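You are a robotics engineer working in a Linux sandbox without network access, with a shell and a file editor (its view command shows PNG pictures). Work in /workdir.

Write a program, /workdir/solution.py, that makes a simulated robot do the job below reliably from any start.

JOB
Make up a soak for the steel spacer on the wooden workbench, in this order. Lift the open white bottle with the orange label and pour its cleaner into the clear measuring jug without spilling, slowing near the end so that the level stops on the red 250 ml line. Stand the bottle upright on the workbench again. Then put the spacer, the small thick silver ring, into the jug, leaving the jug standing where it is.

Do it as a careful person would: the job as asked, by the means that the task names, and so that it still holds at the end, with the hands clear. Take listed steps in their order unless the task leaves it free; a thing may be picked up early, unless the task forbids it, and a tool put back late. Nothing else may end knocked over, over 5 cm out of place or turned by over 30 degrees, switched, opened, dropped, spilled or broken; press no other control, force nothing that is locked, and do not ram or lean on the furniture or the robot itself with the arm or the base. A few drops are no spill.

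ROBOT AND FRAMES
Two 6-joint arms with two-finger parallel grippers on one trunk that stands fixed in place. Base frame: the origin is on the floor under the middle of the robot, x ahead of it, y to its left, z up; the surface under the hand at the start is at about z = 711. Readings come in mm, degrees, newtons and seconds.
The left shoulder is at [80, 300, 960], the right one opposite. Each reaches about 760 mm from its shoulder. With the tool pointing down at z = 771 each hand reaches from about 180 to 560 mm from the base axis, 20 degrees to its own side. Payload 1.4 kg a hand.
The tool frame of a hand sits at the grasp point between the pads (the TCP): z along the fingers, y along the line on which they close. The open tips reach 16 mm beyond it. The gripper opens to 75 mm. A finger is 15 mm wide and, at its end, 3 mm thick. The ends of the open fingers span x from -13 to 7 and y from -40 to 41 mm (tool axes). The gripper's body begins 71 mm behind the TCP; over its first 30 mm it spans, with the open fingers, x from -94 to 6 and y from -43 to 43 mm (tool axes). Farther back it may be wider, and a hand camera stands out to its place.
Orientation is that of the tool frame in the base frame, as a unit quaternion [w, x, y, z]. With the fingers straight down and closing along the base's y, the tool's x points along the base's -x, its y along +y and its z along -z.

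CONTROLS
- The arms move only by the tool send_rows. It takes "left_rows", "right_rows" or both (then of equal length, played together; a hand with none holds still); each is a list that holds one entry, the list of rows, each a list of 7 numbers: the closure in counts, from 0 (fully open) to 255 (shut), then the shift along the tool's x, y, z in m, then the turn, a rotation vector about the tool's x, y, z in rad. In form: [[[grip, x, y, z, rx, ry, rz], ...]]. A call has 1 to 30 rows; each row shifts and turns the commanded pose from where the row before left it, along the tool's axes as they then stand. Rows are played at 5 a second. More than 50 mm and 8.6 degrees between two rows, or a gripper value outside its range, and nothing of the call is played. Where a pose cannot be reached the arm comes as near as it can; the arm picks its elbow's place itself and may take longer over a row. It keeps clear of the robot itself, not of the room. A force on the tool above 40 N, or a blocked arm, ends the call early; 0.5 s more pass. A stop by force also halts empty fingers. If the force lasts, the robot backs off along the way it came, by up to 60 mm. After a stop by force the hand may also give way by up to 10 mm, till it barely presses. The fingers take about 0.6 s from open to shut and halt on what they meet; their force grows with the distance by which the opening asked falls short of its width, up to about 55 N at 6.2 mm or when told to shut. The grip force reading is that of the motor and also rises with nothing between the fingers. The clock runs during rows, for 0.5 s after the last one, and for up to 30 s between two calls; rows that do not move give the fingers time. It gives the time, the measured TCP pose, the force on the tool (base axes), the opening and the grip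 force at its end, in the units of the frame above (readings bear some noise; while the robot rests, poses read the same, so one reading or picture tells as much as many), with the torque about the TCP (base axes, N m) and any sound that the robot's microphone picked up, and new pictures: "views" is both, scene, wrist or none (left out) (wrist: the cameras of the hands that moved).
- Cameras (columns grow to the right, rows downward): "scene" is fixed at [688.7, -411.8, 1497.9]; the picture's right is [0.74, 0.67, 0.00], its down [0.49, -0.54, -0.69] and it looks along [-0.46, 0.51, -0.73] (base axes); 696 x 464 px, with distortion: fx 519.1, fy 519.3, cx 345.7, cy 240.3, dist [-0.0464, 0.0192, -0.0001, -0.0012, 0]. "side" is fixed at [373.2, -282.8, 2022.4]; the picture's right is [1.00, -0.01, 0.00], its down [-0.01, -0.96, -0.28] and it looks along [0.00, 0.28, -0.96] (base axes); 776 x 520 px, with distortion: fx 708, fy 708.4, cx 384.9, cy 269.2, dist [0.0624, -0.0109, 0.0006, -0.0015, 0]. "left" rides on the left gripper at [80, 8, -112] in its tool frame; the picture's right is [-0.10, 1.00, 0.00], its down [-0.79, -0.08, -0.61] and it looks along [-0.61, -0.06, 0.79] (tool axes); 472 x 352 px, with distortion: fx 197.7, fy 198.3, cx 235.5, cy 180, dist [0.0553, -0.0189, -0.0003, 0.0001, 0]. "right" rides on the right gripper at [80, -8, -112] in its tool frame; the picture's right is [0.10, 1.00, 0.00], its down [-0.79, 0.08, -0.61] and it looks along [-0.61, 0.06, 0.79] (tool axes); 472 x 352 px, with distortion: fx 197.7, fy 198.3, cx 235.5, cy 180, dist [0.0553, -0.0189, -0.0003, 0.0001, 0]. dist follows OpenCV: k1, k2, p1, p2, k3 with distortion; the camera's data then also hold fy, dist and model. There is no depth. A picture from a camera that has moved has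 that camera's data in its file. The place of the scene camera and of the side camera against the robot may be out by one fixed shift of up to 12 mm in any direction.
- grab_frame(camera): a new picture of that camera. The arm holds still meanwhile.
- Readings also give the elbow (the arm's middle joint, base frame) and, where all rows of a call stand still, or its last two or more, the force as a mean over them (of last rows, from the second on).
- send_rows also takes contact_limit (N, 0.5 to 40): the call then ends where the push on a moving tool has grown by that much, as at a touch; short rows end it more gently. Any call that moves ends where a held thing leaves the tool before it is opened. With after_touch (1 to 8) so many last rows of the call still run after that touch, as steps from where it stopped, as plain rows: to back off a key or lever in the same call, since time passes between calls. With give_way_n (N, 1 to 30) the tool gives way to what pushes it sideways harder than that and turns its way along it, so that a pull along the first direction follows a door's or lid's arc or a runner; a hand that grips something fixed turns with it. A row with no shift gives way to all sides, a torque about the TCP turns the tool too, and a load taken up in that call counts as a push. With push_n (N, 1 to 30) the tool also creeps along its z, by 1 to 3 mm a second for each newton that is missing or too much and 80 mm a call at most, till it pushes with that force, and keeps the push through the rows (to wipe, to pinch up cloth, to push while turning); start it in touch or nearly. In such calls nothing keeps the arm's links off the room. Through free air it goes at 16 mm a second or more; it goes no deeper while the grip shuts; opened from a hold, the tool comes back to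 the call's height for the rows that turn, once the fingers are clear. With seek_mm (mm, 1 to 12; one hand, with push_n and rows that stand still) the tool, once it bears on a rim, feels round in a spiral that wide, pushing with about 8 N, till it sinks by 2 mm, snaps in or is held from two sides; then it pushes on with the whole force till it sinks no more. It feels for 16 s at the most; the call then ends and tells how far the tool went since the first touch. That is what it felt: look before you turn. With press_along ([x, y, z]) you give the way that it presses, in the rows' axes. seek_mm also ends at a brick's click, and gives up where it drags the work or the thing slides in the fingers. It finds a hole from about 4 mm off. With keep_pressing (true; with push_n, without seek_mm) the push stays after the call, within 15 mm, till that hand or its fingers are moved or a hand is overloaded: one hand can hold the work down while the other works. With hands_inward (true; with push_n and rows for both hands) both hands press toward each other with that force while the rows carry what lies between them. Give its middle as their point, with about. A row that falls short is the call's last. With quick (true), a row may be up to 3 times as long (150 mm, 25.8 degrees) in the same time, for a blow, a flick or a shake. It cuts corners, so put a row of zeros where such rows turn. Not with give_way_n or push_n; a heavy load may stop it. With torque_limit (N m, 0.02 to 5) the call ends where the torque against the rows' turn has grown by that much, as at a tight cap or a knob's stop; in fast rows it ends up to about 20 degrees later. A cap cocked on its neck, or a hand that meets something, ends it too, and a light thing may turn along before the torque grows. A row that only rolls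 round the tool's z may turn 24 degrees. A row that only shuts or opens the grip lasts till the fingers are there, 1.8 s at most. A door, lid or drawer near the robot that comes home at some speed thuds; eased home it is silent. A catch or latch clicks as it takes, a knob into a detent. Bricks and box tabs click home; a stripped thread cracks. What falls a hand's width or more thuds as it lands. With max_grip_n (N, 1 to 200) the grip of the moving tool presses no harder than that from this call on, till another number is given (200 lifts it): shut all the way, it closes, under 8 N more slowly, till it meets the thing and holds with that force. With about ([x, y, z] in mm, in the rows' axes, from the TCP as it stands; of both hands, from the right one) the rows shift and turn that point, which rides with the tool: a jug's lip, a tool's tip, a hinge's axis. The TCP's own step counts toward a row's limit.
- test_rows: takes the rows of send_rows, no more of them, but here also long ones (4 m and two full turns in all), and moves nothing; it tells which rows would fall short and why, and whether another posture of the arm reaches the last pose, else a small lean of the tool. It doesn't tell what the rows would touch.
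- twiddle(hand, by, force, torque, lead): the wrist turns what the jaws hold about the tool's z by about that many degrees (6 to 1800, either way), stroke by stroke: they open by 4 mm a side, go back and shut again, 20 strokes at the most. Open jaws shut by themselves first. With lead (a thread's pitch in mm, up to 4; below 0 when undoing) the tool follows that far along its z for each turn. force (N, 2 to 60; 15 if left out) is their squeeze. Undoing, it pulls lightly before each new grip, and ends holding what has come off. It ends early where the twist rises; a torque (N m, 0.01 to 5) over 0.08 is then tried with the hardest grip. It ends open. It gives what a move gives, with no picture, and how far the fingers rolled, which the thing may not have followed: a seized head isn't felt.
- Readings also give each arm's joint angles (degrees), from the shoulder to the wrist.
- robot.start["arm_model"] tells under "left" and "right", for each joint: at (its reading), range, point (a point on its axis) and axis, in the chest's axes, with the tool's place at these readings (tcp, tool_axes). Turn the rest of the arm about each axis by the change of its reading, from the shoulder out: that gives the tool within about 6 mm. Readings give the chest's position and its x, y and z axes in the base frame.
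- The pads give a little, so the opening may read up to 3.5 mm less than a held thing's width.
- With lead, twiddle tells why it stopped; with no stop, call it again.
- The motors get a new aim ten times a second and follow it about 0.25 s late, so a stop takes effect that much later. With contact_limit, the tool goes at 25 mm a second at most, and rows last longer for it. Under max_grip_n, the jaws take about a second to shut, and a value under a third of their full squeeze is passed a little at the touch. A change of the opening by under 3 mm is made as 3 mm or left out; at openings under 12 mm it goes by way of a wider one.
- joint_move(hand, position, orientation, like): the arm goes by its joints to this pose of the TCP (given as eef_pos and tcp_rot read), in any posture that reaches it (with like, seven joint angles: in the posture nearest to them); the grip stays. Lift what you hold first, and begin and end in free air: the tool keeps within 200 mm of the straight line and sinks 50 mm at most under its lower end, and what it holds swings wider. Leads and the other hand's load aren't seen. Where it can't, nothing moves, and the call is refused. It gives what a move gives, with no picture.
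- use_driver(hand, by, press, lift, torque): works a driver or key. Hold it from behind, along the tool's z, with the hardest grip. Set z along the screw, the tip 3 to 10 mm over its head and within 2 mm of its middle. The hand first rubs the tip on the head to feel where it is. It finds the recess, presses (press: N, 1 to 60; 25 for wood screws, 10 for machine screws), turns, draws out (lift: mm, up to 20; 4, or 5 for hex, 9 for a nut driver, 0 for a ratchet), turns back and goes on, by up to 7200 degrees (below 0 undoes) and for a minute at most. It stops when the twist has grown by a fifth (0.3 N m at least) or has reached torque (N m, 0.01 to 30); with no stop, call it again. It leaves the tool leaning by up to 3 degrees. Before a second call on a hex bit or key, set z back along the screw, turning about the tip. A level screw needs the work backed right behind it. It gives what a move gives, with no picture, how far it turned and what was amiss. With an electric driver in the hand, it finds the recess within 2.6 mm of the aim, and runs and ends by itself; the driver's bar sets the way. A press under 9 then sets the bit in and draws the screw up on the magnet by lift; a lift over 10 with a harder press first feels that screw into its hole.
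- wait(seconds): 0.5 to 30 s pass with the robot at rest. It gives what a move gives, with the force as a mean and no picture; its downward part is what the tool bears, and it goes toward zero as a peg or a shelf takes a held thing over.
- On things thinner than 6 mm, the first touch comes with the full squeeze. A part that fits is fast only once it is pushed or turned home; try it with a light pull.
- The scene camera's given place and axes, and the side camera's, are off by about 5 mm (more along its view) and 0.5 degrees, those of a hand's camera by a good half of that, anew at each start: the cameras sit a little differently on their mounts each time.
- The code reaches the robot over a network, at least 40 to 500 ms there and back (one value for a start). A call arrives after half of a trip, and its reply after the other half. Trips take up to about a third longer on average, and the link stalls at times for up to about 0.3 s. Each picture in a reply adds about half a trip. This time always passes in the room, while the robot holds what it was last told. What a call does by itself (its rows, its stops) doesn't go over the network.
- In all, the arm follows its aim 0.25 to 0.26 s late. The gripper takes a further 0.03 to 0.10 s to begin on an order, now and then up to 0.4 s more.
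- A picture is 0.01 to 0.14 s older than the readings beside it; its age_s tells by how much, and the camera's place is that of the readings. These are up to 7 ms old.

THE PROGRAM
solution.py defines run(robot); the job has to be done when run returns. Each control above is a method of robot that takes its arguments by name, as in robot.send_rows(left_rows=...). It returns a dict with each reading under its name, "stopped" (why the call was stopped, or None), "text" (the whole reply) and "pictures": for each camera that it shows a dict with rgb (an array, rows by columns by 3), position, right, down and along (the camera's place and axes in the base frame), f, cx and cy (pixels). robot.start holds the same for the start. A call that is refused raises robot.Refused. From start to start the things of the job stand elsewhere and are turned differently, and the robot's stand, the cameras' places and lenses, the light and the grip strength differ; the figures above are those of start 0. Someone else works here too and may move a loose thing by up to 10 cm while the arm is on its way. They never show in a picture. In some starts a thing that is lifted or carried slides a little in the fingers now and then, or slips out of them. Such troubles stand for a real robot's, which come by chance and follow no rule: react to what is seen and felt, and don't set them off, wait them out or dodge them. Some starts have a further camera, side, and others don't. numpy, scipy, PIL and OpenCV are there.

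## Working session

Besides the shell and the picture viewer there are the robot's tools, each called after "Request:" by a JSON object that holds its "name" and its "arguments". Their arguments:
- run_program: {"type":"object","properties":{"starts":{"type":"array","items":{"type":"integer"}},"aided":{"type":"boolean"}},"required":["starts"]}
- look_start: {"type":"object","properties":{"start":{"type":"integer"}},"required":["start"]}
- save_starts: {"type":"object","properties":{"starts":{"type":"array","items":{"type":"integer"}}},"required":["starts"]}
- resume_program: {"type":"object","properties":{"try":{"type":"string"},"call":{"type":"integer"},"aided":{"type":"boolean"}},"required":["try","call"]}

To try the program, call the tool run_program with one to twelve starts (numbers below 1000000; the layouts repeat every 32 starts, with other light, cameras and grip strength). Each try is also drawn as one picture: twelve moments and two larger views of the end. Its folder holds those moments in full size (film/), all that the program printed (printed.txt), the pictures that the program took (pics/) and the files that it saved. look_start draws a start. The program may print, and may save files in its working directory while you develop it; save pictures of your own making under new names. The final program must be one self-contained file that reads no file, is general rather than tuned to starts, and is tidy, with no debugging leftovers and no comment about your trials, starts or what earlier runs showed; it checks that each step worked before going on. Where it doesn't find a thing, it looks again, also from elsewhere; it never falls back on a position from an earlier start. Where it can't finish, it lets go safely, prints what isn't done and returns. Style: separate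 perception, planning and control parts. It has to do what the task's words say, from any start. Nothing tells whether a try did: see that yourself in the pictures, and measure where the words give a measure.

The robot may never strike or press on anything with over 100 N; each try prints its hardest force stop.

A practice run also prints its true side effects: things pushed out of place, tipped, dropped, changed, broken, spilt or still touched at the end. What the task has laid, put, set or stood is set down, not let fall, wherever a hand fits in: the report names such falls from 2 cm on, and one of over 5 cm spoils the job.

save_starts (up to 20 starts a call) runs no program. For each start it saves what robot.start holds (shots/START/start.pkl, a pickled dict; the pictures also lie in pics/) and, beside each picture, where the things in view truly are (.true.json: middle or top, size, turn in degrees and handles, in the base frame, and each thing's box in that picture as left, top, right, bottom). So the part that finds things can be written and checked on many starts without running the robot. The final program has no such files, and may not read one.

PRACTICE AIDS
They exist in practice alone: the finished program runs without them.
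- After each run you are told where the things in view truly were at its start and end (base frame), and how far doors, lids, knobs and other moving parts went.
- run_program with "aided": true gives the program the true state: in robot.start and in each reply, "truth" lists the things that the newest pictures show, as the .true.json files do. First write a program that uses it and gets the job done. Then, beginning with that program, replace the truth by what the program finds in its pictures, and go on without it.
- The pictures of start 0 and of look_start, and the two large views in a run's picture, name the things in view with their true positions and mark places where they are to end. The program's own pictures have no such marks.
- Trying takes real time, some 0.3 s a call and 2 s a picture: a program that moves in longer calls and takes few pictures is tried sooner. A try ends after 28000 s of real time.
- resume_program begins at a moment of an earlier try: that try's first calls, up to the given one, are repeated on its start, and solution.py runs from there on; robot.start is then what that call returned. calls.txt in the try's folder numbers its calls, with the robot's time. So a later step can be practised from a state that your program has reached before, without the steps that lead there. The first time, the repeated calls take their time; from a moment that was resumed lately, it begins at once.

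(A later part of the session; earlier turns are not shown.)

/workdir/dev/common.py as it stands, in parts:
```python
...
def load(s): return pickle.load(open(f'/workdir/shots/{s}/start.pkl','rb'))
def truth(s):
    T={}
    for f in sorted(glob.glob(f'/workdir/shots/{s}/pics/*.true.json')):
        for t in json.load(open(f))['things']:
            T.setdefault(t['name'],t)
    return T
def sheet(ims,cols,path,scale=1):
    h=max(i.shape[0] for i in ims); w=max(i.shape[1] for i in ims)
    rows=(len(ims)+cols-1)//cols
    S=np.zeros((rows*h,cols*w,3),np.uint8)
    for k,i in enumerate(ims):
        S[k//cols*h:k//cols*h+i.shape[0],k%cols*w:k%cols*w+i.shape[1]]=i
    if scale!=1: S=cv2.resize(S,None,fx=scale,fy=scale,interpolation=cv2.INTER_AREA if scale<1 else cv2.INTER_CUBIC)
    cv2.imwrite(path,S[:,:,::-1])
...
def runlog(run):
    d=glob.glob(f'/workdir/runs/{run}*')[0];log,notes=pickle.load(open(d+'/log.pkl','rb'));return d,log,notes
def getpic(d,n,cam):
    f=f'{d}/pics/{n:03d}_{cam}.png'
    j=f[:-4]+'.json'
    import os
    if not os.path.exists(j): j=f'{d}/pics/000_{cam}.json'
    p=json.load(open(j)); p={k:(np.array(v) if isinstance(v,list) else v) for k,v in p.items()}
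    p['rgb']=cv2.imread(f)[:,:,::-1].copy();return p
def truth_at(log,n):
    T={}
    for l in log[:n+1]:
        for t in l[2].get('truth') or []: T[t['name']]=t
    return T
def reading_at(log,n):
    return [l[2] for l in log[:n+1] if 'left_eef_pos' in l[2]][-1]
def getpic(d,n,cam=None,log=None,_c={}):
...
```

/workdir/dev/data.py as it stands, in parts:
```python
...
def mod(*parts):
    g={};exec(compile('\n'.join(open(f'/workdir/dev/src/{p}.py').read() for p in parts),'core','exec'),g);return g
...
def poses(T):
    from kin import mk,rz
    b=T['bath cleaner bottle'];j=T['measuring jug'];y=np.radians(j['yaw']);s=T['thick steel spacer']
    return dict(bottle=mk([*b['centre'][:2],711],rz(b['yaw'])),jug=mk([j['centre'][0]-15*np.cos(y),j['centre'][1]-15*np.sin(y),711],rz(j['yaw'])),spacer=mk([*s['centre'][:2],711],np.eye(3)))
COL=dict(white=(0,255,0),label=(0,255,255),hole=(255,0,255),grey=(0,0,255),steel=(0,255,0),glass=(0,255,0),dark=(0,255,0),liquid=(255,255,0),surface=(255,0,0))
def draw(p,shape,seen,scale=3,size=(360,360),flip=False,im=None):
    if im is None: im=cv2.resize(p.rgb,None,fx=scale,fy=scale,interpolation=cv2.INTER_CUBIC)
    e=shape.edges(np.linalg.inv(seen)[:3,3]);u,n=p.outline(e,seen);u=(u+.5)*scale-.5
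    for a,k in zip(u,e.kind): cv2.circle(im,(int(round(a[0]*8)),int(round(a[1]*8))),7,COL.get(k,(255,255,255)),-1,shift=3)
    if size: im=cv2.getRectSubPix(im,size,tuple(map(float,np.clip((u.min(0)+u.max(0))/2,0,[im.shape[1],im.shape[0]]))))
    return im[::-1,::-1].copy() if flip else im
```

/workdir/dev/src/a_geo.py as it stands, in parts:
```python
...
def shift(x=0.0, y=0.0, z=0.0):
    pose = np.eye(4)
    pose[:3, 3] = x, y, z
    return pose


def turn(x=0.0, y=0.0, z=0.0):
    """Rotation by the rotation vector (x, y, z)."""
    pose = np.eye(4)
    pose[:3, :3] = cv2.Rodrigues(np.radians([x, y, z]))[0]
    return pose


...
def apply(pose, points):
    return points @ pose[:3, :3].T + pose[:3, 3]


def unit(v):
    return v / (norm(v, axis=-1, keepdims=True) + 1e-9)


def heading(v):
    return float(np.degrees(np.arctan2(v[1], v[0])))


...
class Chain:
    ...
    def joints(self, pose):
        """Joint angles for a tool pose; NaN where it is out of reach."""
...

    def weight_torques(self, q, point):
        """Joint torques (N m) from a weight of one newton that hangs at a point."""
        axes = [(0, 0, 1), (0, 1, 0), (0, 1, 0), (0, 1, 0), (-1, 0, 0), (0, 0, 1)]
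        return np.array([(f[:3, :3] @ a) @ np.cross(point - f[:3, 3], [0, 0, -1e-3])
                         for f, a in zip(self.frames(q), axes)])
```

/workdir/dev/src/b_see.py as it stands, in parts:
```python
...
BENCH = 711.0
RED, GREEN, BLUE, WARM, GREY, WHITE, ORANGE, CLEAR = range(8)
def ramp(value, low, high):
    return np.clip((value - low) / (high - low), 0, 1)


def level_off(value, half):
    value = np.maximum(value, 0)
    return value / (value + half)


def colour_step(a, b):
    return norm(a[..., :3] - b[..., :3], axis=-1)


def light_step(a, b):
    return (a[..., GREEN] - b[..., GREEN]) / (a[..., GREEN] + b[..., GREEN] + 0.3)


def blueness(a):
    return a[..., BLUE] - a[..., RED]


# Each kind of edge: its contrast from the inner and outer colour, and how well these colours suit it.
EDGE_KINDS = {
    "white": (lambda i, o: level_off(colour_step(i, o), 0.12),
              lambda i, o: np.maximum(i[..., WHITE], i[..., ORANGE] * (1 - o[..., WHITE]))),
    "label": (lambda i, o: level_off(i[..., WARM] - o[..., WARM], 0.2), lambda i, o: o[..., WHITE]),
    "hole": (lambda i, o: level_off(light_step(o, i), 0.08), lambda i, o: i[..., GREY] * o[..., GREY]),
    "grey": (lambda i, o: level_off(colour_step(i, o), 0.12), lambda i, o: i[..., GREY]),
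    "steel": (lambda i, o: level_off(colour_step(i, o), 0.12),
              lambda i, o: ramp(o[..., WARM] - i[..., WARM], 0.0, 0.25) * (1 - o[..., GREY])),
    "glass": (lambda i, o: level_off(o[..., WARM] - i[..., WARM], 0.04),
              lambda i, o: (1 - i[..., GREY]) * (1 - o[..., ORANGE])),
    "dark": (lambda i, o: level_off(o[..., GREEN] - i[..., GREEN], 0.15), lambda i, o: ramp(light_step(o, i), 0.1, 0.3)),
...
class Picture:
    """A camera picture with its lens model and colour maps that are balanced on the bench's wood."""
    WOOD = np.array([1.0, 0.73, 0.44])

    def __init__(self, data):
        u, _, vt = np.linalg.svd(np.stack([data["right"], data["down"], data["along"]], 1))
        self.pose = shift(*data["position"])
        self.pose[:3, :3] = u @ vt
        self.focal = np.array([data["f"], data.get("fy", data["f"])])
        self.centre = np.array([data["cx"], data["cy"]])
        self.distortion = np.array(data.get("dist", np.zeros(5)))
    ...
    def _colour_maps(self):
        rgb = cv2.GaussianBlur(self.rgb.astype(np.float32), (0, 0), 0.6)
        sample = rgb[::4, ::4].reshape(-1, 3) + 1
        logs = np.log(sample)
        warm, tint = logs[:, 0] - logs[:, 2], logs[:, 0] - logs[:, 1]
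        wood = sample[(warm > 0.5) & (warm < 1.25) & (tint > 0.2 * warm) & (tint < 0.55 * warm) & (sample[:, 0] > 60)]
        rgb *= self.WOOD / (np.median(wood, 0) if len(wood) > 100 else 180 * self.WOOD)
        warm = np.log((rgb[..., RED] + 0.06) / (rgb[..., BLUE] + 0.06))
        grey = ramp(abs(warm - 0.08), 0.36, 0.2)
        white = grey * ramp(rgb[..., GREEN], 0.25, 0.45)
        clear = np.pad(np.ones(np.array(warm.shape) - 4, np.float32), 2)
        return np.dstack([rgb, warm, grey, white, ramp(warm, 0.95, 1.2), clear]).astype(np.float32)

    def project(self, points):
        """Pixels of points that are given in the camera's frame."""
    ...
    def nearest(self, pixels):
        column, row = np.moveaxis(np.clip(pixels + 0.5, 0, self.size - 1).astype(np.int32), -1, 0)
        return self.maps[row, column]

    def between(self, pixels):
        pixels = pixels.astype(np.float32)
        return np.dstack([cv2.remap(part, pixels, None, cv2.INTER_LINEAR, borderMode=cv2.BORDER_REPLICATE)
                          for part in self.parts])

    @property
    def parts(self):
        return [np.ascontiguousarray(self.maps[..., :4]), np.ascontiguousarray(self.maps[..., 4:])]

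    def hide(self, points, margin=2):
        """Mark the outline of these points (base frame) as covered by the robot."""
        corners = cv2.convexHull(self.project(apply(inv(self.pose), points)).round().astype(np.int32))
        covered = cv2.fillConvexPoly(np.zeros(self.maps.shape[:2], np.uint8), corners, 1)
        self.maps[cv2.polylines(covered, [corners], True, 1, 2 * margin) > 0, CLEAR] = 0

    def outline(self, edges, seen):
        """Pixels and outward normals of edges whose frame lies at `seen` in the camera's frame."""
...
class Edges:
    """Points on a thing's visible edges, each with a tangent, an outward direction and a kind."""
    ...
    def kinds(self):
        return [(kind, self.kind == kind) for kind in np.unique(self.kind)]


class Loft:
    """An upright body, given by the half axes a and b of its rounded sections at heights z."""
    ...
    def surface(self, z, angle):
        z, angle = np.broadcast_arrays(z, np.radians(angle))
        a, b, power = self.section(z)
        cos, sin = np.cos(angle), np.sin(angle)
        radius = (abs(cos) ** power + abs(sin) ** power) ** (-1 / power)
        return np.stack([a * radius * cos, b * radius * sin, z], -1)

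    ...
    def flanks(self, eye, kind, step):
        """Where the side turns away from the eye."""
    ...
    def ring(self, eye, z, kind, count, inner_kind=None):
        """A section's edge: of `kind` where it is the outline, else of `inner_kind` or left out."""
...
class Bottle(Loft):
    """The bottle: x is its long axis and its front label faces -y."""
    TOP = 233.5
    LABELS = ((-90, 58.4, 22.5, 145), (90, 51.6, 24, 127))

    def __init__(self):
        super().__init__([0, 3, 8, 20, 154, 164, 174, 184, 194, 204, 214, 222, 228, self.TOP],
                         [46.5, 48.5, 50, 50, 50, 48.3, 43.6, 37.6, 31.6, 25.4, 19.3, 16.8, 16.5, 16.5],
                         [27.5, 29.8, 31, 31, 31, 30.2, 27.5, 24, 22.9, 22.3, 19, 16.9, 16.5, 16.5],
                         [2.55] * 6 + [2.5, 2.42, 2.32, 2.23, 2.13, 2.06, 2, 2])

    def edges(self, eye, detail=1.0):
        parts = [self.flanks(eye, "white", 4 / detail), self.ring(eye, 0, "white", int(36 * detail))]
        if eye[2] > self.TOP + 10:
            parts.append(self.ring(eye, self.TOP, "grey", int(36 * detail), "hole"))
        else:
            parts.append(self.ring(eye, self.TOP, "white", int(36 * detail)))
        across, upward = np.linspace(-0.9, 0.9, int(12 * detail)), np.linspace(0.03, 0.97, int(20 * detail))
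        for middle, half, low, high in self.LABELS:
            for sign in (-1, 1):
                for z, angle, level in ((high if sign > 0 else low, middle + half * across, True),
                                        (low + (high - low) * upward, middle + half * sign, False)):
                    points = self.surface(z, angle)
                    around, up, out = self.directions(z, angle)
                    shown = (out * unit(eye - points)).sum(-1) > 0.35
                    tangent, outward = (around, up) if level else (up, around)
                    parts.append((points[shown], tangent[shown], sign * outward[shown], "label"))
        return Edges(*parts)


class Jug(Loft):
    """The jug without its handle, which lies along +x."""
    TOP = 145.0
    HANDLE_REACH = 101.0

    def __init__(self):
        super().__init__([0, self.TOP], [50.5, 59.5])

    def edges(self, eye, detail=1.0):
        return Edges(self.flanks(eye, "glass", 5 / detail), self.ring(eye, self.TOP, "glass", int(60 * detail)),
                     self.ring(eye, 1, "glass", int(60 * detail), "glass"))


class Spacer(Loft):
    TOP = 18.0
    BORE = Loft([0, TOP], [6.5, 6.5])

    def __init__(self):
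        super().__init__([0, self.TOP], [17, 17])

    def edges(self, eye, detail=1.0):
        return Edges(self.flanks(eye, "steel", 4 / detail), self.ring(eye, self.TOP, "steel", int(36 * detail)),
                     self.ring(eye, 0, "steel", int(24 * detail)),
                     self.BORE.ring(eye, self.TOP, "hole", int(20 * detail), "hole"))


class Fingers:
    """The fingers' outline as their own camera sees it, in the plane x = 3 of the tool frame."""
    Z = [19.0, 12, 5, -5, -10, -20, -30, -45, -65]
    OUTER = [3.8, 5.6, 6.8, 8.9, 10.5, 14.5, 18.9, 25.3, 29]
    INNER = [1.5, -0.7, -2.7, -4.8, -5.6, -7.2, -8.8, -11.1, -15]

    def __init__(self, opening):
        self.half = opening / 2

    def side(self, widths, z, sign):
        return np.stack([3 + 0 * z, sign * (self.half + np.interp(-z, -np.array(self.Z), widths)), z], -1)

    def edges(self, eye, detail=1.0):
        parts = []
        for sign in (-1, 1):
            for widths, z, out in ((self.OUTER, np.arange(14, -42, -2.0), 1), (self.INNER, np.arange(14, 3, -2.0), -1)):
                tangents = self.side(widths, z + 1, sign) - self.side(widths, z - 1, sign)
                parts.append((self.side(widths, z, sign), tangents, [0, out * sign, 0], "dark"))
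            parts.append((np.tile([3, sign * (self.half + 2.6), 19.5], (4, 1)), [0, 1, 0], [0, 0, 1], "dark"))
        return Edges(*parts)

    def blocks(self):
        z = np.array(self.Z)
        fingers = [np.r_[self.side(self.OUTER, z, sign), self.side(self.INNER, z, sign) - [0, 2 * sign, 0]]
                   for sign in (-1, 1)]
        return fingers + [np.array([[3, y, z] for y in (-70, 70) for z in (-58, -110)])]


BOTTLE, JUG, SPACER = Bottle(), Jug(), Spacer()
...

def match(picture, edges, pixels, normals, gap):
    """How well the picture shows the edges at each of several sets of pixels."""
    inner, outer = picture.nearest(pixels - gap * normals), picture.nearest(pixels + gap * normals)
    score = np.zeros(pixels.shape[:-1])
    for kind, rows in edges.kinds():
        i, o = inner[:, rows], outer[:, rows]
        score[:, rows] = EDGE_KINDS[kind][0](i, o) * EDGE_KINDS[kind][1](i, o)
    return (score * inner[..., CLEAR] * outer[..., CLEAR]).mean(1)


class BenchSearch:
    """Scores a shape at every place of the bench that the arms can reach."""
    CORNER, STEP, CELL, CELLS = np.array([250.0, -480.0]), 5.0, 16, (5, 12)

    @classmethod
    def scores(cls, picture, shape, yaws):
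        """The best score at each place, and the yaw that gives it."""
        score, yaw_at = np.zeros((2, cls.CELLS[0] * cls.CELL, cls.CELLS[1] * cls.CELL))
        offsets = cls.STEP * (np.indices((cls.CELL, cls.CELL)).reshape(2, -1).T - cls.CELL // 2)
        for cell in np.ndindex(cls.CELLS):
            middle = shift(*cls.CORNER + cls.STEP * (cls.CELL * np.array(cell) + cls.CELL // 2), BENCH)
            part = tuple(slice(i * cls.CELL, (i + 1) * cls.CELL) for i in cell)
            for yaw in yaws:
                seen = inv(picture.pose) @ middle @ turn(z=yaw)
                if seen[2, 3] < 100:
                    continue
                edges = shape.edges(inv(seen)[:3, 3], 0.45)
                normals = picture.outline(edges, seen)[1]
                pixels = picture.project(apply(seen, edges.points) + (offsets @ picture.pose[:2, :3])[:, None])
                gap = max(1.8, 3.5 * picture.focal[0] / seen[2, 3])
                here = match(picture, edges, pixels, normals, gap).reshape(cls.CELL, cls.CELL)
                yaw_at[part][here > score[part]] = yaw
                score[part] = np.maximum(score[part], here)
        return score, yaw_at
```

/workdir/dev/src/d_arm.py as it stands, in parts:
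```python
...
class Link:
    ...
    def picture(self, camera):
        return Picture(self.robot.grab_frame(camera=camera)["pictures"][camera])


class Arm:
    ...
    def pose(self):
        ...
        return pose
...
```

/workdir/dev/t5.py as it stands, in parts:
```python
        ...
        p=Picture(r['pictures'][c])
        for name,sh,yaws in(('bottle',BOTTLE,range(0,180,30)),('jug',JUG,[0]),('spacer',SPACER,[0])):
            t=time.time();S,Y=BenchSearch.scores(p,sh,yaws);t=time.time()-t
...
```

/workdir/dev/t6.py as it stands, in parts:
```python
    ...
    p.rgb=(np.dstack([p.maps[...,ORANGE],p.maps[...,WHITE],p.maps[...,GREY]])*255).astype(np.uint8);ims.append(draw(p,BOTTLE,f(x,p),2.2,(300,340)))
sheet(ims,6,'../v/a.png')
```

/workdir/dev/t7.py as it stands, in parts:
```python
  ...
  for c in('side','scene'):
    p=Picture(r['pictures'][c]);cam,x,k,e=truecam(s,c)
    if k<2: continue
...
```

```bash
cd /workdir/dev; python - <<'EOF'
s=open('src/b_see.py').read()
s=s.replace("WOOD = np.array([1.0, 0.73, 0.44])","WOOD = np.array([1.0, 0.81, 0.58])")
s=s.replace("grey = ramp(abs(warm - 0.08), 0.36, 0.2)","grey = ramp(abs(warm - 0.03), 0.42, 0.24)")
s=s.replace("white = grey * ramp(rgb[..., GREEN], 0.25, 0.45)","white = grey * ramp(rgb[..., GREEN], 0.25, 0.45)")
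s=s.replace("ramp(warm, 0.95, 1.2)","ramp(warm, 0.65, 0.9)")
s=s.replace('''lambda i, o: i[..., GREY] * o[..., GREY]),''','''lambda i, o: o[..., WHITE] * (1 - i[..., ORANGE])),''')
s=s.replace('''    "label": (lambda i, o: level_off(i[..., WARM] - o[..., WARM], 0.2), lambda i, o: o[..., WHITE]),''','''    "label": (lambda i, o: level_off(i[..., WARM] - o[..., WARM], 0.2),
              lambda i, o: o[..., WHITE] * (0.3 + 0.7 * i[..., ORANGE])),''')
s=s.replace('''    "steel": (lambda i, o: level_off(colour_step(i, o), 0.12),
              lambda i, o: ramp(o[..., WARM] - i[..., WARM], 0.0, 0.25) * (1 - o[..., GREY])),
    "glass": (lambda i, o: level_off(o[..., WARM] - i[..., WARM], 0.04),
              lambda i, o: (1 - i[..., GREY]) * (1 - o[..., ORANGE])),''','''    "face": (lambda i, o: level_off(i[..., BLUE] - o[..., BLUE], 0.12), lambda i, o: i[..., WHITE]),
    "shade": (lambda i, o: level_off(light_step(o, i), 0.08), lambda i, o: 1 - o[..., GREY]),
    "glass": (lambda i, o: level_off(o[..., WARM] - i[..., WARM], 0.04),
              lambda i, o: ramp(i[..., WARM], 0.15, 0.25) * (1 - o[..., ORANGE])),''')
s=s.replace('''        return Edges(self.flanks(eye, "steel", 4 / detail), self.ring(eye, self.TOP, "steel", int(36 * detail)),
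                     self.ring(eye, 0, "steel", int(24 * detail)),
                     self.BORE.ring(eye, self.TOP, "hole", int(20 * detail), "hole"))''','''        parts = [self.ring(eye, self.TOP, "face", int(40 * detail), "face"),
                 self.BORE.ring(eye, self.TOP, "hole", int(20 * detail), "hole")]
        if norm(eye[:2]) > 0.35 * eye[2]:
            parts += [self.flanks(eye, "shade", 5 / detail), self.ring(eye, 0, "shade", int(24 * detail))]
        return Edges(*parts)

    def patches(self):
        angle = np.arange(0, 360, 30)
        return [(self.surface(0, angle) * 1.9, lambda c: ramp(abs(c[..., WARM] - 0.5), 0.3, 0.2) * ramp(c[..., GREEN], 0.3, 0.45)),
                (self.surface(self.TOP, angle) * [0.7, 0.7, 1], lambda c: c[..., WHITE])]''')
s=s.replace('''        return Edges(*parts)


class Jug''','''        return Edges(*parts)

    def patches(self):
        return [(np.linspace([0, 0, 10], [0, 0, 190], 10), lambda c: np.maximum(c[..., WHITE], c[..., ORANGE])),
                (self.surface(self.TOP, np.arange(0, 360, 90)) * [0.4, 0.4, 1], lambda c: c[..., GREY])]


class Jug''')
s=s.replace('''                     self.ring(eye, 1, "glass", int(60 * detail), "glass"))
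''','''                     self.ring(eye, 1, "glass", int(60 * detail), "glass"))

    def patches(self):
        return [(self.surface(3, np.arange(0, 360, 30)) * [0.6, 0.6, 1],
                 lambda c: ramp(abs(c[..., WARM] - 0.33), 0.2, 0.1) * ramp(c[..., GREEN], 0.3, 0.45))]
''')
a=s.index('def match(');b=s.index('class BenchSearch')
s=s[:a]+'''def match(picture, shape, seen, moved):
    """How well the picture shows the shape at each of the places to which moved() takes points near `seen`."""
    edges = shape.edges(inv(seen)[:3, 3], 0.45)
    gap = max(1.8, 3 * picture.focal[0] / seen[2, 3]) * picture.outline(edges, seen)[1]
    pixels = picture.project(moved(apply(seen, edges.points)))
    inner, outer = picture.nearest(pixels - gap), picture.nearest(pixels + gap)
    clear = inner[..., CLEAR] * outer[..., CLEAR]
    logs, weights = [], []
    for kind, rows in edges.kinds():
        contrast, suits = EDGE_KINDS[kind]
        i, o = inner[:, rows], outer[:, rows]
        logs.append(np.log(0.03 + np.where(clear[:, rows], contrast(i, o) * suits(i, o), 0.1).mean(1)))
        weights.append(np.sqrt(rows.sum()))
    score = np.exp(np.average(logs, 0, weights))
    for points, test in shape.patches():
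        colours = picture.nearest(picture.project(moved(apply(seen, points))))
        score *= 0.1 + 0.9 * np.where(colours[..., CLEAR], test(colours), 0.5).mean(1)
    return score


'''+s[b:]
a=s.index("                edges = shape.edges(inv(seen)[:3, 3], 0.45)\n                normals");b=s.index("                yaw_at[part]")
s=s[:a]+"                here = match(picture, shape, seen, lambda points: points + moves).reshape(cls.CELL, cls.CELL)\n"+s[b:]
s=s.replace("        for cell in np.ndindex(cls.CELLS):","        moves = (offsets @ picture.pose[:2, :3])[:, None]\n        for cell in np.ndindex(cls.CELLS):")
open('src/b_see.py','w').write(s)
EOF
sed -i 's/steel=(0,255,0)/face=(0,255,0),shade=(0,255,255)/' data.py; sed -i 's/range(0,180,30)/range(0,360,30)/' t5.py
export OMP_NUM_THREADS=1 OPENBLAS_NUM_THREADS=1; time (python t5.py 0 16 > /tmp/a & python t5.py 16 32 >/tmp/b; wait); cat /tmp/a /tmp/b
```

```text
0 | b 0.42 0.35  | j 0.53 0.26  | s 0.78 0.28  | b 0.50 0.37  | j 0.41 0.35  | s 0.58 0.36  0.2
1 | b 0.34 0.35* | j 0.58 0.21  | s 0.83 0.22  | b 0.59 0.29  | j 0.38 0.20  | s 0.66 0.28  0.43
2 | b 0.39 0.41* | j 0.50 0.22  | s 0.60 0.23  | b 0.50 0.28  | j 0.32 0.30* | s 0.63 0.52  0.21
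3 | b 0.32 0.42* | j 0.63 0.19  | s 0.85 0.27  | b 0.43 0.28  | j 0.41 0.27  | s 0.62 0.33  0.35
4 | b 0.29 0.34* | j 0.48 0.24  | s 0.66 0.24  | b 0.41 0.33  | j 0.43 0.25  | s 0.62 0.33  0.27
5 | b 0.42 0.50* | j 0.39 0.30  | s 0.66 0.25  | b 0.36 0.32  | j 0.11 0.27* | s 0.61 0.22  0.22
6 | b 0.36 0.46* | j 0.48 0.22  | s 0.69 0.24  | b 0.49 0.49* | j 0.50 0.38  | s 0.65 0.34  0.25
7 | b 0.45 0.48* | j 0.61 0.29  | s 0.82 0.26  | b 0.47 0.29  | j 0.33 0.13  | s 0.69 0.34  0.32
8 | b 0.31 0.48* | j 0.61 0.20  | s 0.84 0.27  | b 0.52 0.41  | j 0.50 0.31  | s 0.61 0.15  0.34
9 | b 0.39 0.37* | j 0.46 0.25  | s 0.58 0.27  | b 0.50 0.33  | j 0.41 0.24  | s 0.67 0.43  0.21
10 | b 0.29 0.34* | j 0.48 0.27  | s 0.70 0.17  | b 0.50 0.36  | j 0.39 0.29  | s 0.88 0.19  0.21
11 | b 0.35 0.37* | j 0.50 0.22  | s 0.85 0.23  | b 0.38 0.29  | j 0.40 0.23  | s 0.73 0.23  0.33
12 | b 0.41 0.59* | j 0.57 0.31  | s 0.82 0.25  | b 0.52 0.25  | j 0.40 0.24  | s 0.51 0.36  0.35
13 | b 0.28 0.31* | j 0.40 0.21  | s 0.65 0.22  | b 0.45 0.36  | j 0.38 0.23  | s 0.45 0.35  0.32
14 | b 0.35 0.43* | j 0.50 0.19  | s 0.82 0.29  | b 0.51 0.36  | j 0.43 0.25  | s 0.64 0.29  0.32
15 | b 0.32 0.42* | j 0.53 0.26  | s 0.65 0.25  | b 0.56 0.34  | j 0.39 0.27  | s 0.68 0.22  0.29
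16 | b 0.53 0.42  | j 0.59 0.20  | s 0.63 0.25  | b 0.41 0.38* | j 0.08 0.14* | s 0.69 0.17  0.35
17 | b 0.36 0.40* | j 0.53 0.27  | s 0.58 0.28  | b 0.43 0.34  | j 0.40 0.20  | s 0.64 0.50  0.4
18 | b 0.35 0.53* | j 0.55 0.33  | s 0.65 0.22  | b 0.36 0.29  | j 0.33 0.36* | s 0.68 0.17  0.25
19 | b 0.47 0.51* | j 0.54 0.26  | s 0.85 0.22  | b 0.50 0.31  | j 0.41 0.25  | s 0.66 0.32  0.28
20 | b 0.57 0.32  | j 0.65 0.20  | s 0.88 0.23  | b 0.47 0.33  | j 0.32 0.25  | s 0.72 0.30  0.23
21 | b 0.43 0.53* | j 0.60 0.26  | s 0.85 0.24  | b 0.56 0.31  | j 0.41 0.30  | s 0.68 0.28  0.26
22 | b 0.36 0.37* | j 0.43 0.31  | s 0.59 0.26  | b 0.45 0.34  | j 0.38 0.28  | s 0.52 0.25  0.4
23 | b 0.43 0.49* | j 0.64 0.25  | s 0.86 0.28  | b 0.38 0.48* | j 0.53 0.31  | s 0.71 0.26  0.26
24 | b 0.45 0.51* | j 0.62 0.29  | s 0.84 0.19  | b 0.55 0.30  | j 0.41 0.25  | s 0.90 0.14  0.2
25 | b 0.37 0.47* | j 0.63 0.21  | s 0.89 0.25  | b 0.56 0.36  | j 0.38 0.25  | s 0.59 0.49  0.33
26 | b 0.63 0.41  | j 0.44 0.28  | s 0.79 0.28  | b 0.48 0.31  | j 0.39 0.17  | s 0.68 0.26  0.29
27 | b 0.43 0.54* | j 0.62 0.26  | s 0.84 0.26  | b 0.47 0.26  | j 0.44 0.34  | s 0.59 0.31  0.49
28 | b 0.34 0.38* | j 0.48 0.26  | s 0.67 0.26  | b 0.50 0.34  | j 0.46 0.25  | s 0.63 0.43  0.4
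29 | b 0.38 0.36* | j 0.65 0.21  | s 0.67 0.28  | b 0.44 0.27  | j 0.43 0.25  | s 0.71 0.30  0.42
30 | b 0.33 0.35* | j 0.46 0.28  | s 0.60 0.18  | b 0.52 0.35  | j 0.40 0.27  | s 0.70 0.27  0.32
31 | b 0.48 0.56* | j 0.64 0.29  | s 0.90 0.25  | b 0.50 0.37  | j 0.39 0.29  | s 0.54 0.29  0.32
real	5m34.057s
user	10m27.614s
sys	0m0.448s
```

```bash
cd /workdir/dev; cat > t8.py <<'EOF'
from data import *;globals().update(mod('a_geo','b_see'));import time
out=pickle.load(open('/tmp/sc0.pkl','rb'));ims=[]
for s,c in((2,'side'),(3,'side'),(8,'side'),(12,'side'),(6,'scene'),(0,'scene')):
    r=load(s);P=poses(truth(s));p=Picture(r['pictures'][c]);S=out[s,c,'bottle']
    xy=BenchSearch.CORNER+5*np.moveaxis(np.indices(S.shape),0,-1);d=norm(xy-P['bottle'][:2,3],axis=-1)
    for m in(d<35,d>45):
        b=xy[np.unravel_index((S*m).argmax(),S.shape)]
        sc=[(match(p,BOTTLE,inv(p.pose)@shift(*b,711)@turn(z=y),lambda q:q[None])[0],y) for y in range(0,360,30)];v,y=max(sc)
        seen=inv(p.pose)@shift(*b,711)@turn(z=y);e=BOTTLE.edges(inv(seen)[:3,3],.45);u,n=p.outline(e,seen);i,o=p.nearest(u-1.8*n),p.nearest(u+1.8*n)
        print(s,c,b,round(v,2),{str(k):(int(rw.sum()),round(float((EDGE_KINDS[k][0](i[rw],o[rw])*EDGE_KINDS[k][1](i[rw],o[rw])).mean()),2)) for k,rw in e.kinds()})
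        ims.append(draw(p,BOTTLE,seen,2,(260,300)))
sheet(ims,6,'../v/a.png')
EOF
python t8.py
```

```text
2 side [ 440. -175.] 0.4 {'hole': (16, 0.88), 'white': (83, 0.63)}
2 side [ 425. -335.] 0.39 {'hole': (16, 0.23), 'white': (83, 0.43)}
3 side [ 345. -240.] 0.28 {'hole': (16, 0.06), 'white': (81, 0.42)}
3 side [ 250. -370.] 0.42 {'grey': (4, 0.68), 'hole': (12, 0.17), 'white': (103, 0.57)}
8 side [ 465. -170.] 0.23 {'hole': (16, 0.07), 'white': (49, 0.34)}
8 side [300. 340.] 0.49 {'grey': (5, 0.82), 'hole': (11, 0.66), 'white': (83, 0.35)}
12 side [ 390. -150.] 0.41 {'hole': (16, 0.21), 'white': (81, 0.49)}
12 side [305. 320.] 0.58 {'grey': (6, 0.84), 'hole': (10, 0.73), 'white': (91, 0.45)}
6 scene [ 455. -270.] 0.49 {'grey': (10, 0.73), 'hole': (6, 0.68), 'label': (22, 0.14), 'white': (83, 0.63)}
6 scene [ 400. -355.] 0.49 {'grey': (10, 0.6), 'hole': (6, 0.78), 'label': (15, 0.28), 'white': (71, 0.45)}
0 scene [ 380. -150.] 0.6 {'grey': (10, 0.76), 'hole': (6, 0.75), 'label': (3, 0.17), 'white': (97, 0.57)}
0 scene [ 275. -325.] 0.26 {'grey': (10, 0.39), 'hole': (6, 0.05), 'label': (8, 0.0), 'white': (98, 0.5)}
```

View /workdir/v/a.png

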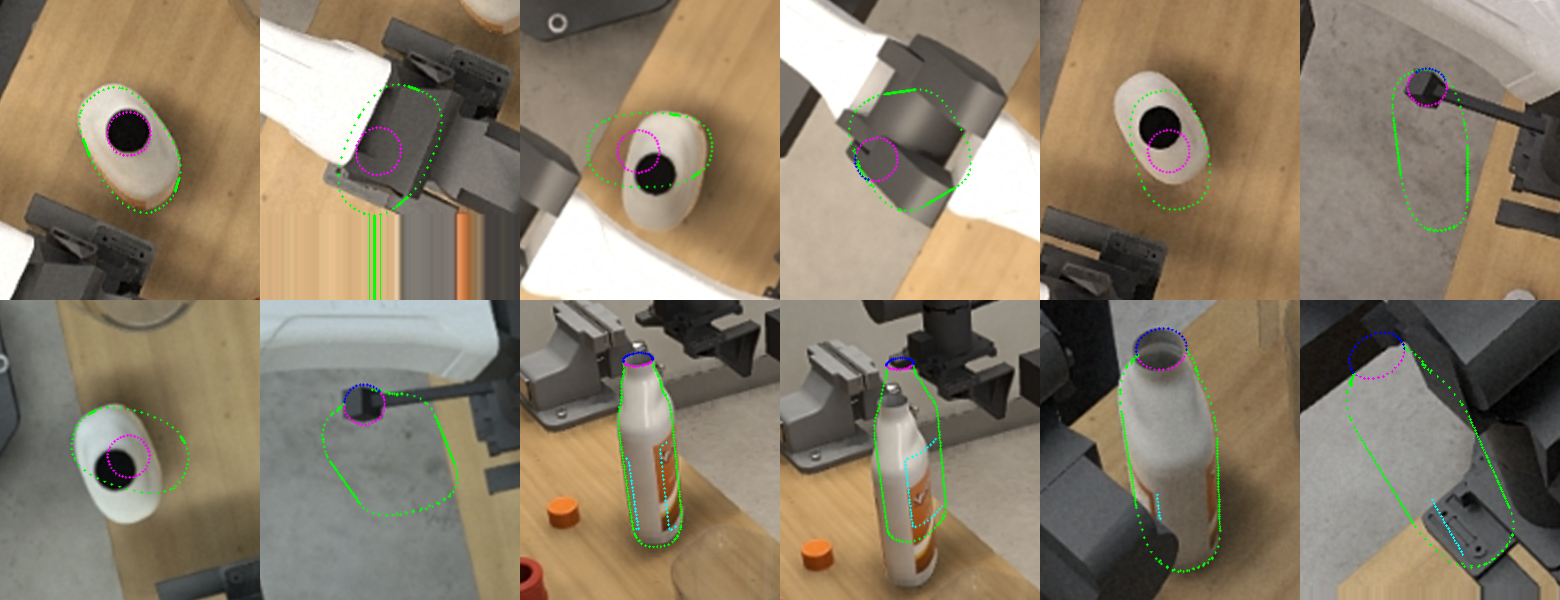

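```bash
cd /workdir/dev; python - <<'EOF'
s=open('src/b_see.py').read()
s=s.replace('''def colour_step(a, b):
    return norm(a[..., :3] - b[..., :3], axis=-1)
''','''def colour_step(a, b):
    step = a[..., :3] - b[..., :3]
    return np.sqrt((step * step).sum(-1)) - 0.025
''')
s=s.replace('''def blueness(a):
    return a[..., BLUE] - a[..., RED]
''','''def blueness(a):
    return a[..., BLUE] - a[..., RED]


def woodiness(a):
    return ramp(abs(a[..., WARM] - 0.5), 0.3, 0.2) * ramp(a[..., GREEN], 0.25, 0.4)
''')
a=s.index("    def patches(self):\n        return [(np.linspace([0, 0, 10]");b=s.index("class Jug")
s=s[:a]+'''    def patches(self, eye):
        near = heading(eye) + np.array([-45, 0, 45])
        core = Loft([0, 160, 205], [28, 28, 21])
        return [(core.surface(np.arange(40, 190, 20.0)[:, None], near).reshape(-1, 3),
                 lambda c: ramp(np.maximum(c[..., WHITE], c[..., ORANGE]).mean(1), 0.3, 0.8)),
                (core.surface(0, np.arange(0, 360, 30)) * 2.5, lambda c: ramp(woodiness(c).mean(1), 0.1, 0.35))]


'''+s[b:]
a=s.index("    def patches(self):\n        return [(self.surface(3");b=s.index("class Spacer")
s=s[:a]+'''    def patches(self, eye):
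        return [(self.surface(3, np.arange(0, 360, 30)) * [0.6, 0.6, 1],
                 lambda c: (ramp(abs(c[..., WARM] - 0.33), 0.2, 0.1) * ramp(c[..., GREEN], 0.3, 0.45)).mean(1))]


'''+s[b:]
a=s.index("    def patches(self):\n        angle");b=s.index("class Fingers")
s=s[:a]+'''    def patches(self, eye):
        angle = np.arange(0, 360, 30)
        return [(self.surface(0, angle) * 1.9, lambda c: ramp(woodiness(c).mean(1), 0.1, 0.8)),
                (self.surface(self.TOP, angle) * [0.7, 0.7, 1], lambda c: c[..., WHITE].mean(1))]


'''+s[b:]
a=s.index('def match(')
s=s[:a]+'''def match_patches(picture, shape, seen, moves):
    """How well the colours in and round the shape suit it, after each move (camera's frame) from `seen`."""
    score = np.ones(len(moves))
    for points, test in shape.patches(inv(seen)[:3, 3]):
        colours = picture.nearest(picture.project(apply_each(moves @ seen, points)))
        score *= test(colours) * ramp(colours[..., CLEAR].mean(1), 0.1, 0.5)
    return score


def match_edges(picture, shape, seen, moves):
    """How well the picture shows the shape's edges, after each move (camera's frame) from `seen`."""
    edges = shape.edges(inv(seen)[:3, 3], 0.45)
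    gap = max(1.8, 3 * picture.focal[0] / seen[2, 3]) * picture.outline(edges, seen)[1]
    pixels = picture.project(apply_each(moves @ seen, edges.points))
    inner, outer = picture.nearest(pixels - gap), picture.nearest(pixels + gap)
    clear = inner[..., CLEAR] * outer[..., CLEAR]
    logs, weights = [], []
    for kind, rows in edges.kinds():
        contrast, suits = EDGE_KINDS[kind]
        i, o = inner[:, rows], outer[:, rows]
        logs.append(np.log(0.03 + np.where(clear[:, rows], contrast(i, o) * suits(i, o), 0.1).mean(1)))
        weights.append(np.sqrt(rows.sum()))
    return np.exp(np.average(logs, 0, weights))


class BenchSearch:
    """Scores a shape at every place of the bench that the arms can reach."""
    CORNER, STEP, CELL, CELLS = np.array([250.0, -480.0]), 5.0, 16, (5, 12)

    @classmethod
    def scores(cls, picture, shape):
        """The best score at each place, and the yaw that gives it."""
        score, yaw_at = np.zeros((2, *cls.CELLS, cls.CELL ** 2))
        moves = np.tile(np.eye(4), (cls.CELL ** 2, 1, 1))
        moves[:, :3, 3] = cls.STEP * (np.indices((cls.CELL,) * 2).reshape(2, -1).T - cls.CELL // 2) @ picture.pose[:2, :3]
        for cell in np.ndindex(cls.CELLS):
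            seen = inv(picture.pose) @ shift(*cls.CORNER + cls.STEP * cls.CELL * (np.array(cell) + 0.5), BENCH)
            colours = match_patches(picture, shape, seen, moves) * (seen[2, 3] > 100)
            likely = colours > 0.25
            if likely.any():
                edges = np.array([match_edges(picture, shape, seen @ turn(z=yaw), moves[likely]) for yaw in shape.YAWS])
                score[cell][likely] = colours[likely] * edges.max(0)
                yaw_at[cell][likely] = np.array(shape.YAWS)[edges.argmax(0)]
        return [a.reshape(*cls.CELLS, cls.CELL, cls.CELL).swapaxes(1, 2).reshape(cls.CELLS[0] * cls.CELL, -1)
                for a in (score, yaw_at)]
'''
s=s.replace("    TOP = 233.5\n","    TOP = 233.5\n    YAWS = range(0, 360, 30)\n").replace("    TOP = 145.0\n","    TOP = 145.0\n    YAWS = [0]\n").replace("    TOP = 18.0\n","    TOP = 18.0\n    YAWS = [0]\n")
s=s.replace('''        corners = cv2.convexHull(self.project(apply(inv(self.pose), points)).round().astype(np.int32))
''','''        points = apply(inv(self.pose), points)
        if points[:, 2].min() < 20:
            return
        corners = cv2.convexHull(self.project(points).round().astype(np.int32))
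''')
s=s.replace('''        return np.dstack([cv2.remap(part, pixels, None, cv2.INTER_LINEAR, borderMode=cv2.BORDER_REPLICATE)
                          for part in self.parts])

    @property
    def parts(self):
        return [np.ascontiguousarray(self.maps[..., :4]), np.ascontiguousarray(self.maps[..., 4:])]
''','''        return cv2.remap(self.maps, pixels, None, cv2.INTER_LINEAR, borderMode=cv2.BORDER_REPLICATE)
''')
open('src/b_see.py','w').write(s)
s=open('src/a_geo.py').read()
s=s.replace('''def unit(v):''','''def apply_each(poses, points):
    return points @ poses[:, :3, :3].swapaxes(1, 2) + poses[:, None, :3, 3]


def box(low, high):
    return np.array([[x, y, z] for x in (low[0], high[0]) for y in (low[1], high[1]) for z in (low[2], high[2])], float)


def unit(v):''')
s=s.replace('''    def weight_torques(''','''    def blocks(self, pose, opening):
        """The corners of boxes that hold the arm's links and its hand."""
        frames, half = self.frames(self.joints(pose)), opening / 2
        links = [apply(frames[i], box([-48, -42, -40], [48, 42, length + 35]))
                 for i, length in ((1, self.UPPER), (2, self.FORE), (3, self.WRIST), (4, 30))]
        hand = [box([-95, -half - 28, -115], [8, half + 28, -55]), box([0, -22, -130], [98, 22, -95])]
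        hand += [np.r_[box([-8, side * half, 16], [7, side * (half + 4), 0]), box([-70, side * half, -55], [7, side * (half + 26), -55])]
                 for side in (-1, 1)]
        return links + [apply(pose, corners) for corners in hand]

    def weight_torques(''')
open('src/a_geo.py','w').write(s)
EOF
cat >> data.py <<'EOF'
def masked(G,data,cam,reading):
    from kin import pose
    p=G['Picture'](data)
    for h in('left','right'):
        T=pose(reading,h);w=reading[h+'_grip_width']
        if h==cam:
            for b in G['Fingers'](w).blocks(): p.hide(G['apply'](T,b),3)
        else:
            for b in G['Chain'](h).blocks(T,w): p.hide(b)
    return p
EOF
cat > t5.py <<'EOF'
from data import *;G=mod('a_geo','b_see');globals().update(G);import time
def test(tagn,P,ps):
    o=tagn;t=time.time()
    for p in ps:
        o+=' |'
        for name,sh in(('bottle',BOTTLE),('jug',JUG),('spacer',SPACER)):
            S,Y=BenchSearch.scores(p,sh)
            xy=BenchSearch.CORNER+5*np.moveaxis(np.indices(S.shape),0,-1);d=norm(xy-P[name][:2,3],axis=-1)
            a,b=S[d<45].max(),S[d>55].max();o+=f' {name[0]}{a*100:3.0f}{b*100:3.0f}{"*" if b>a*.8 else " "}'
    print(o,round(time.time()-t,1),flush=True)
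if sys.argv[1]=='look':
  ims=[]
  for d in sorted(glob.glob('../runs/008*')):
    d,log,notes=runlog(d.split('/')[-1]);ps=[masked(G,getpic(d,n[0]),n[2],reading_at(log,n[0])) for n in notes if n[1]=='pic' and n[3]=='look']
    test(d[-2:],poses(truth_at(log,6)),ps)
    if len(ims)<8: ims+=[cv2.resize((p.rgb*(.5+.5*p.maps[...,7:])).astype(np.uint8),(472,340)) for p in ps]
  sheet(ims,4,'../v/a.png')
else:
  for s in range(int(sys.argv[1]),int(sys.argv[2])):
    r=load(s);test(str(s),poses(truth(s)),[masked(G,r['pictures'][c],c,r) for c in('side','scene')])
EOF
export OMP_NUM_THREADS=1 OPENBLAS_NUM_THREADS=1; time (python t5.py look > /tmp/a & python t5.py 0 20 >/tmp/b; wait); cat /tmp/a /tmp/b
```

```text
32 | b 80 19  j 52 28  s 86 25  | b 53 22  j 41 17  s 66 41  | b 52 66* j 59 51* s 69 29  | b 49 39* j 12 28* s 15 25* 11.1
37 | b 71 31  j 60 28  s 85 19  | b 57 23  j 20 26* s 70 18  | b 18 33* j 53 39  s 68 36  | b 52 40  j 47 41* s 10 41* 11.3
38 | b 73 31  j 53 18  s 68 29  | b 40 37* j 46 32  s 71 39  | b 54 62* j 56 50* s 62 35  | b 38 33* j 30 47* s  5 23* 10.2
41 | b 79 34  j 58 23  s 86 24  | b 44 30  j 39 24  s 68 36  | b 28 27* j 59 34  s 72 33  | b 28 27* j 31 29* s  7 44* 11.4
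42 | b 83 28  j 54 22  s 89 24  | b 48 22  j 39 21  s 68 31  | b 52 46* j 44 29  s 63 30  | b 33 36* j 28 25* s 37 25  12.4
45 | b 74 29  j 62 20  s 85 30  | b 49 27  j 33 14  s 69 44  | b 42 33  j 52 32  s 68 25  | b 35 32* j 24 30* s 13 43* 11.1
0 | b 83 18  j 53 25  s 78 28  | b 30 28* j 40 34* s 64 42  3.7
1 | b 71 27  j 58 20  s 83 23  | b 58 23  j 38 19  s 76 35  4.6
2 | b 70 30  j 50 19  s 60 24  | b 51 24  j 31 29* s 66 57* 3.6
3 | b 62 33  j 63 15  s 85 28  | b 44 25  j 41 26  s 62 35  3.3
4 | b 68 25  j 47 20  s 66 25  | b 37 25  j 43 24  s 74 38  4.3
5 | b 80 32  j 39 34* s 66 26  | b  9 24* j  0 27* s 72 10  3.8
6 | b 73 28  j 48 21  s 69 25  | b 49 37  j 50 38  s 69 41  4.5
7 | b 26 29* j 61 26  s 82 28  | b 46 20  j 33 12  s 69 38  3.5
8 | b 73 27  j 61 18  s 84 28  | b  0 25* j 50 31  s 70 18  3.9
9 | b 29 28* j 45 25  s 58 28  | b 34 27  j 40 19  s 71 46  3.0
10 | b 66 28  j 48 25  s 70 18  | b 51 26  j 39 29  s 88 24  4.2
11 | b 78 27  j 50 19  s 85 25  | b 37 25  j 40 16  s 75 26  5.8
12 | b 76 32  j 57 31  s 82 25  | b 57 18  j 40 19  s 59 41  4.2
13 | b 72 29  j 40 20  s 65 22  | b 46 27  j 38 20  s 37 40* 3.5
14 | b 65 30  j 50 18  s 82 31  | b 47 24  j 43 23  s 72 34  6.4
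15 | b 42 32  j 53 24  s 65 24  | b 56 27  j 39 22  s 73 26  5.1
16 | b 29 28* j 59 20  s 63 26  | b  0 27* j  0 13* s 69 18  3.2
17 | b 75 27  j 53 27  s 58 28  | b 41 23  j 40 17  s 66 54* 3.0
18 | b 79 31  j 55 26  s 65 21  | b 12 20* j  0 34* s 80 17  3.3
19 | b 85 26  j 54 25  s 85 22  | b 51 23  j 41 21  s 67 38  11.4
real	1m30.058s
user	2m37.615s
sys	0m0.499s
```

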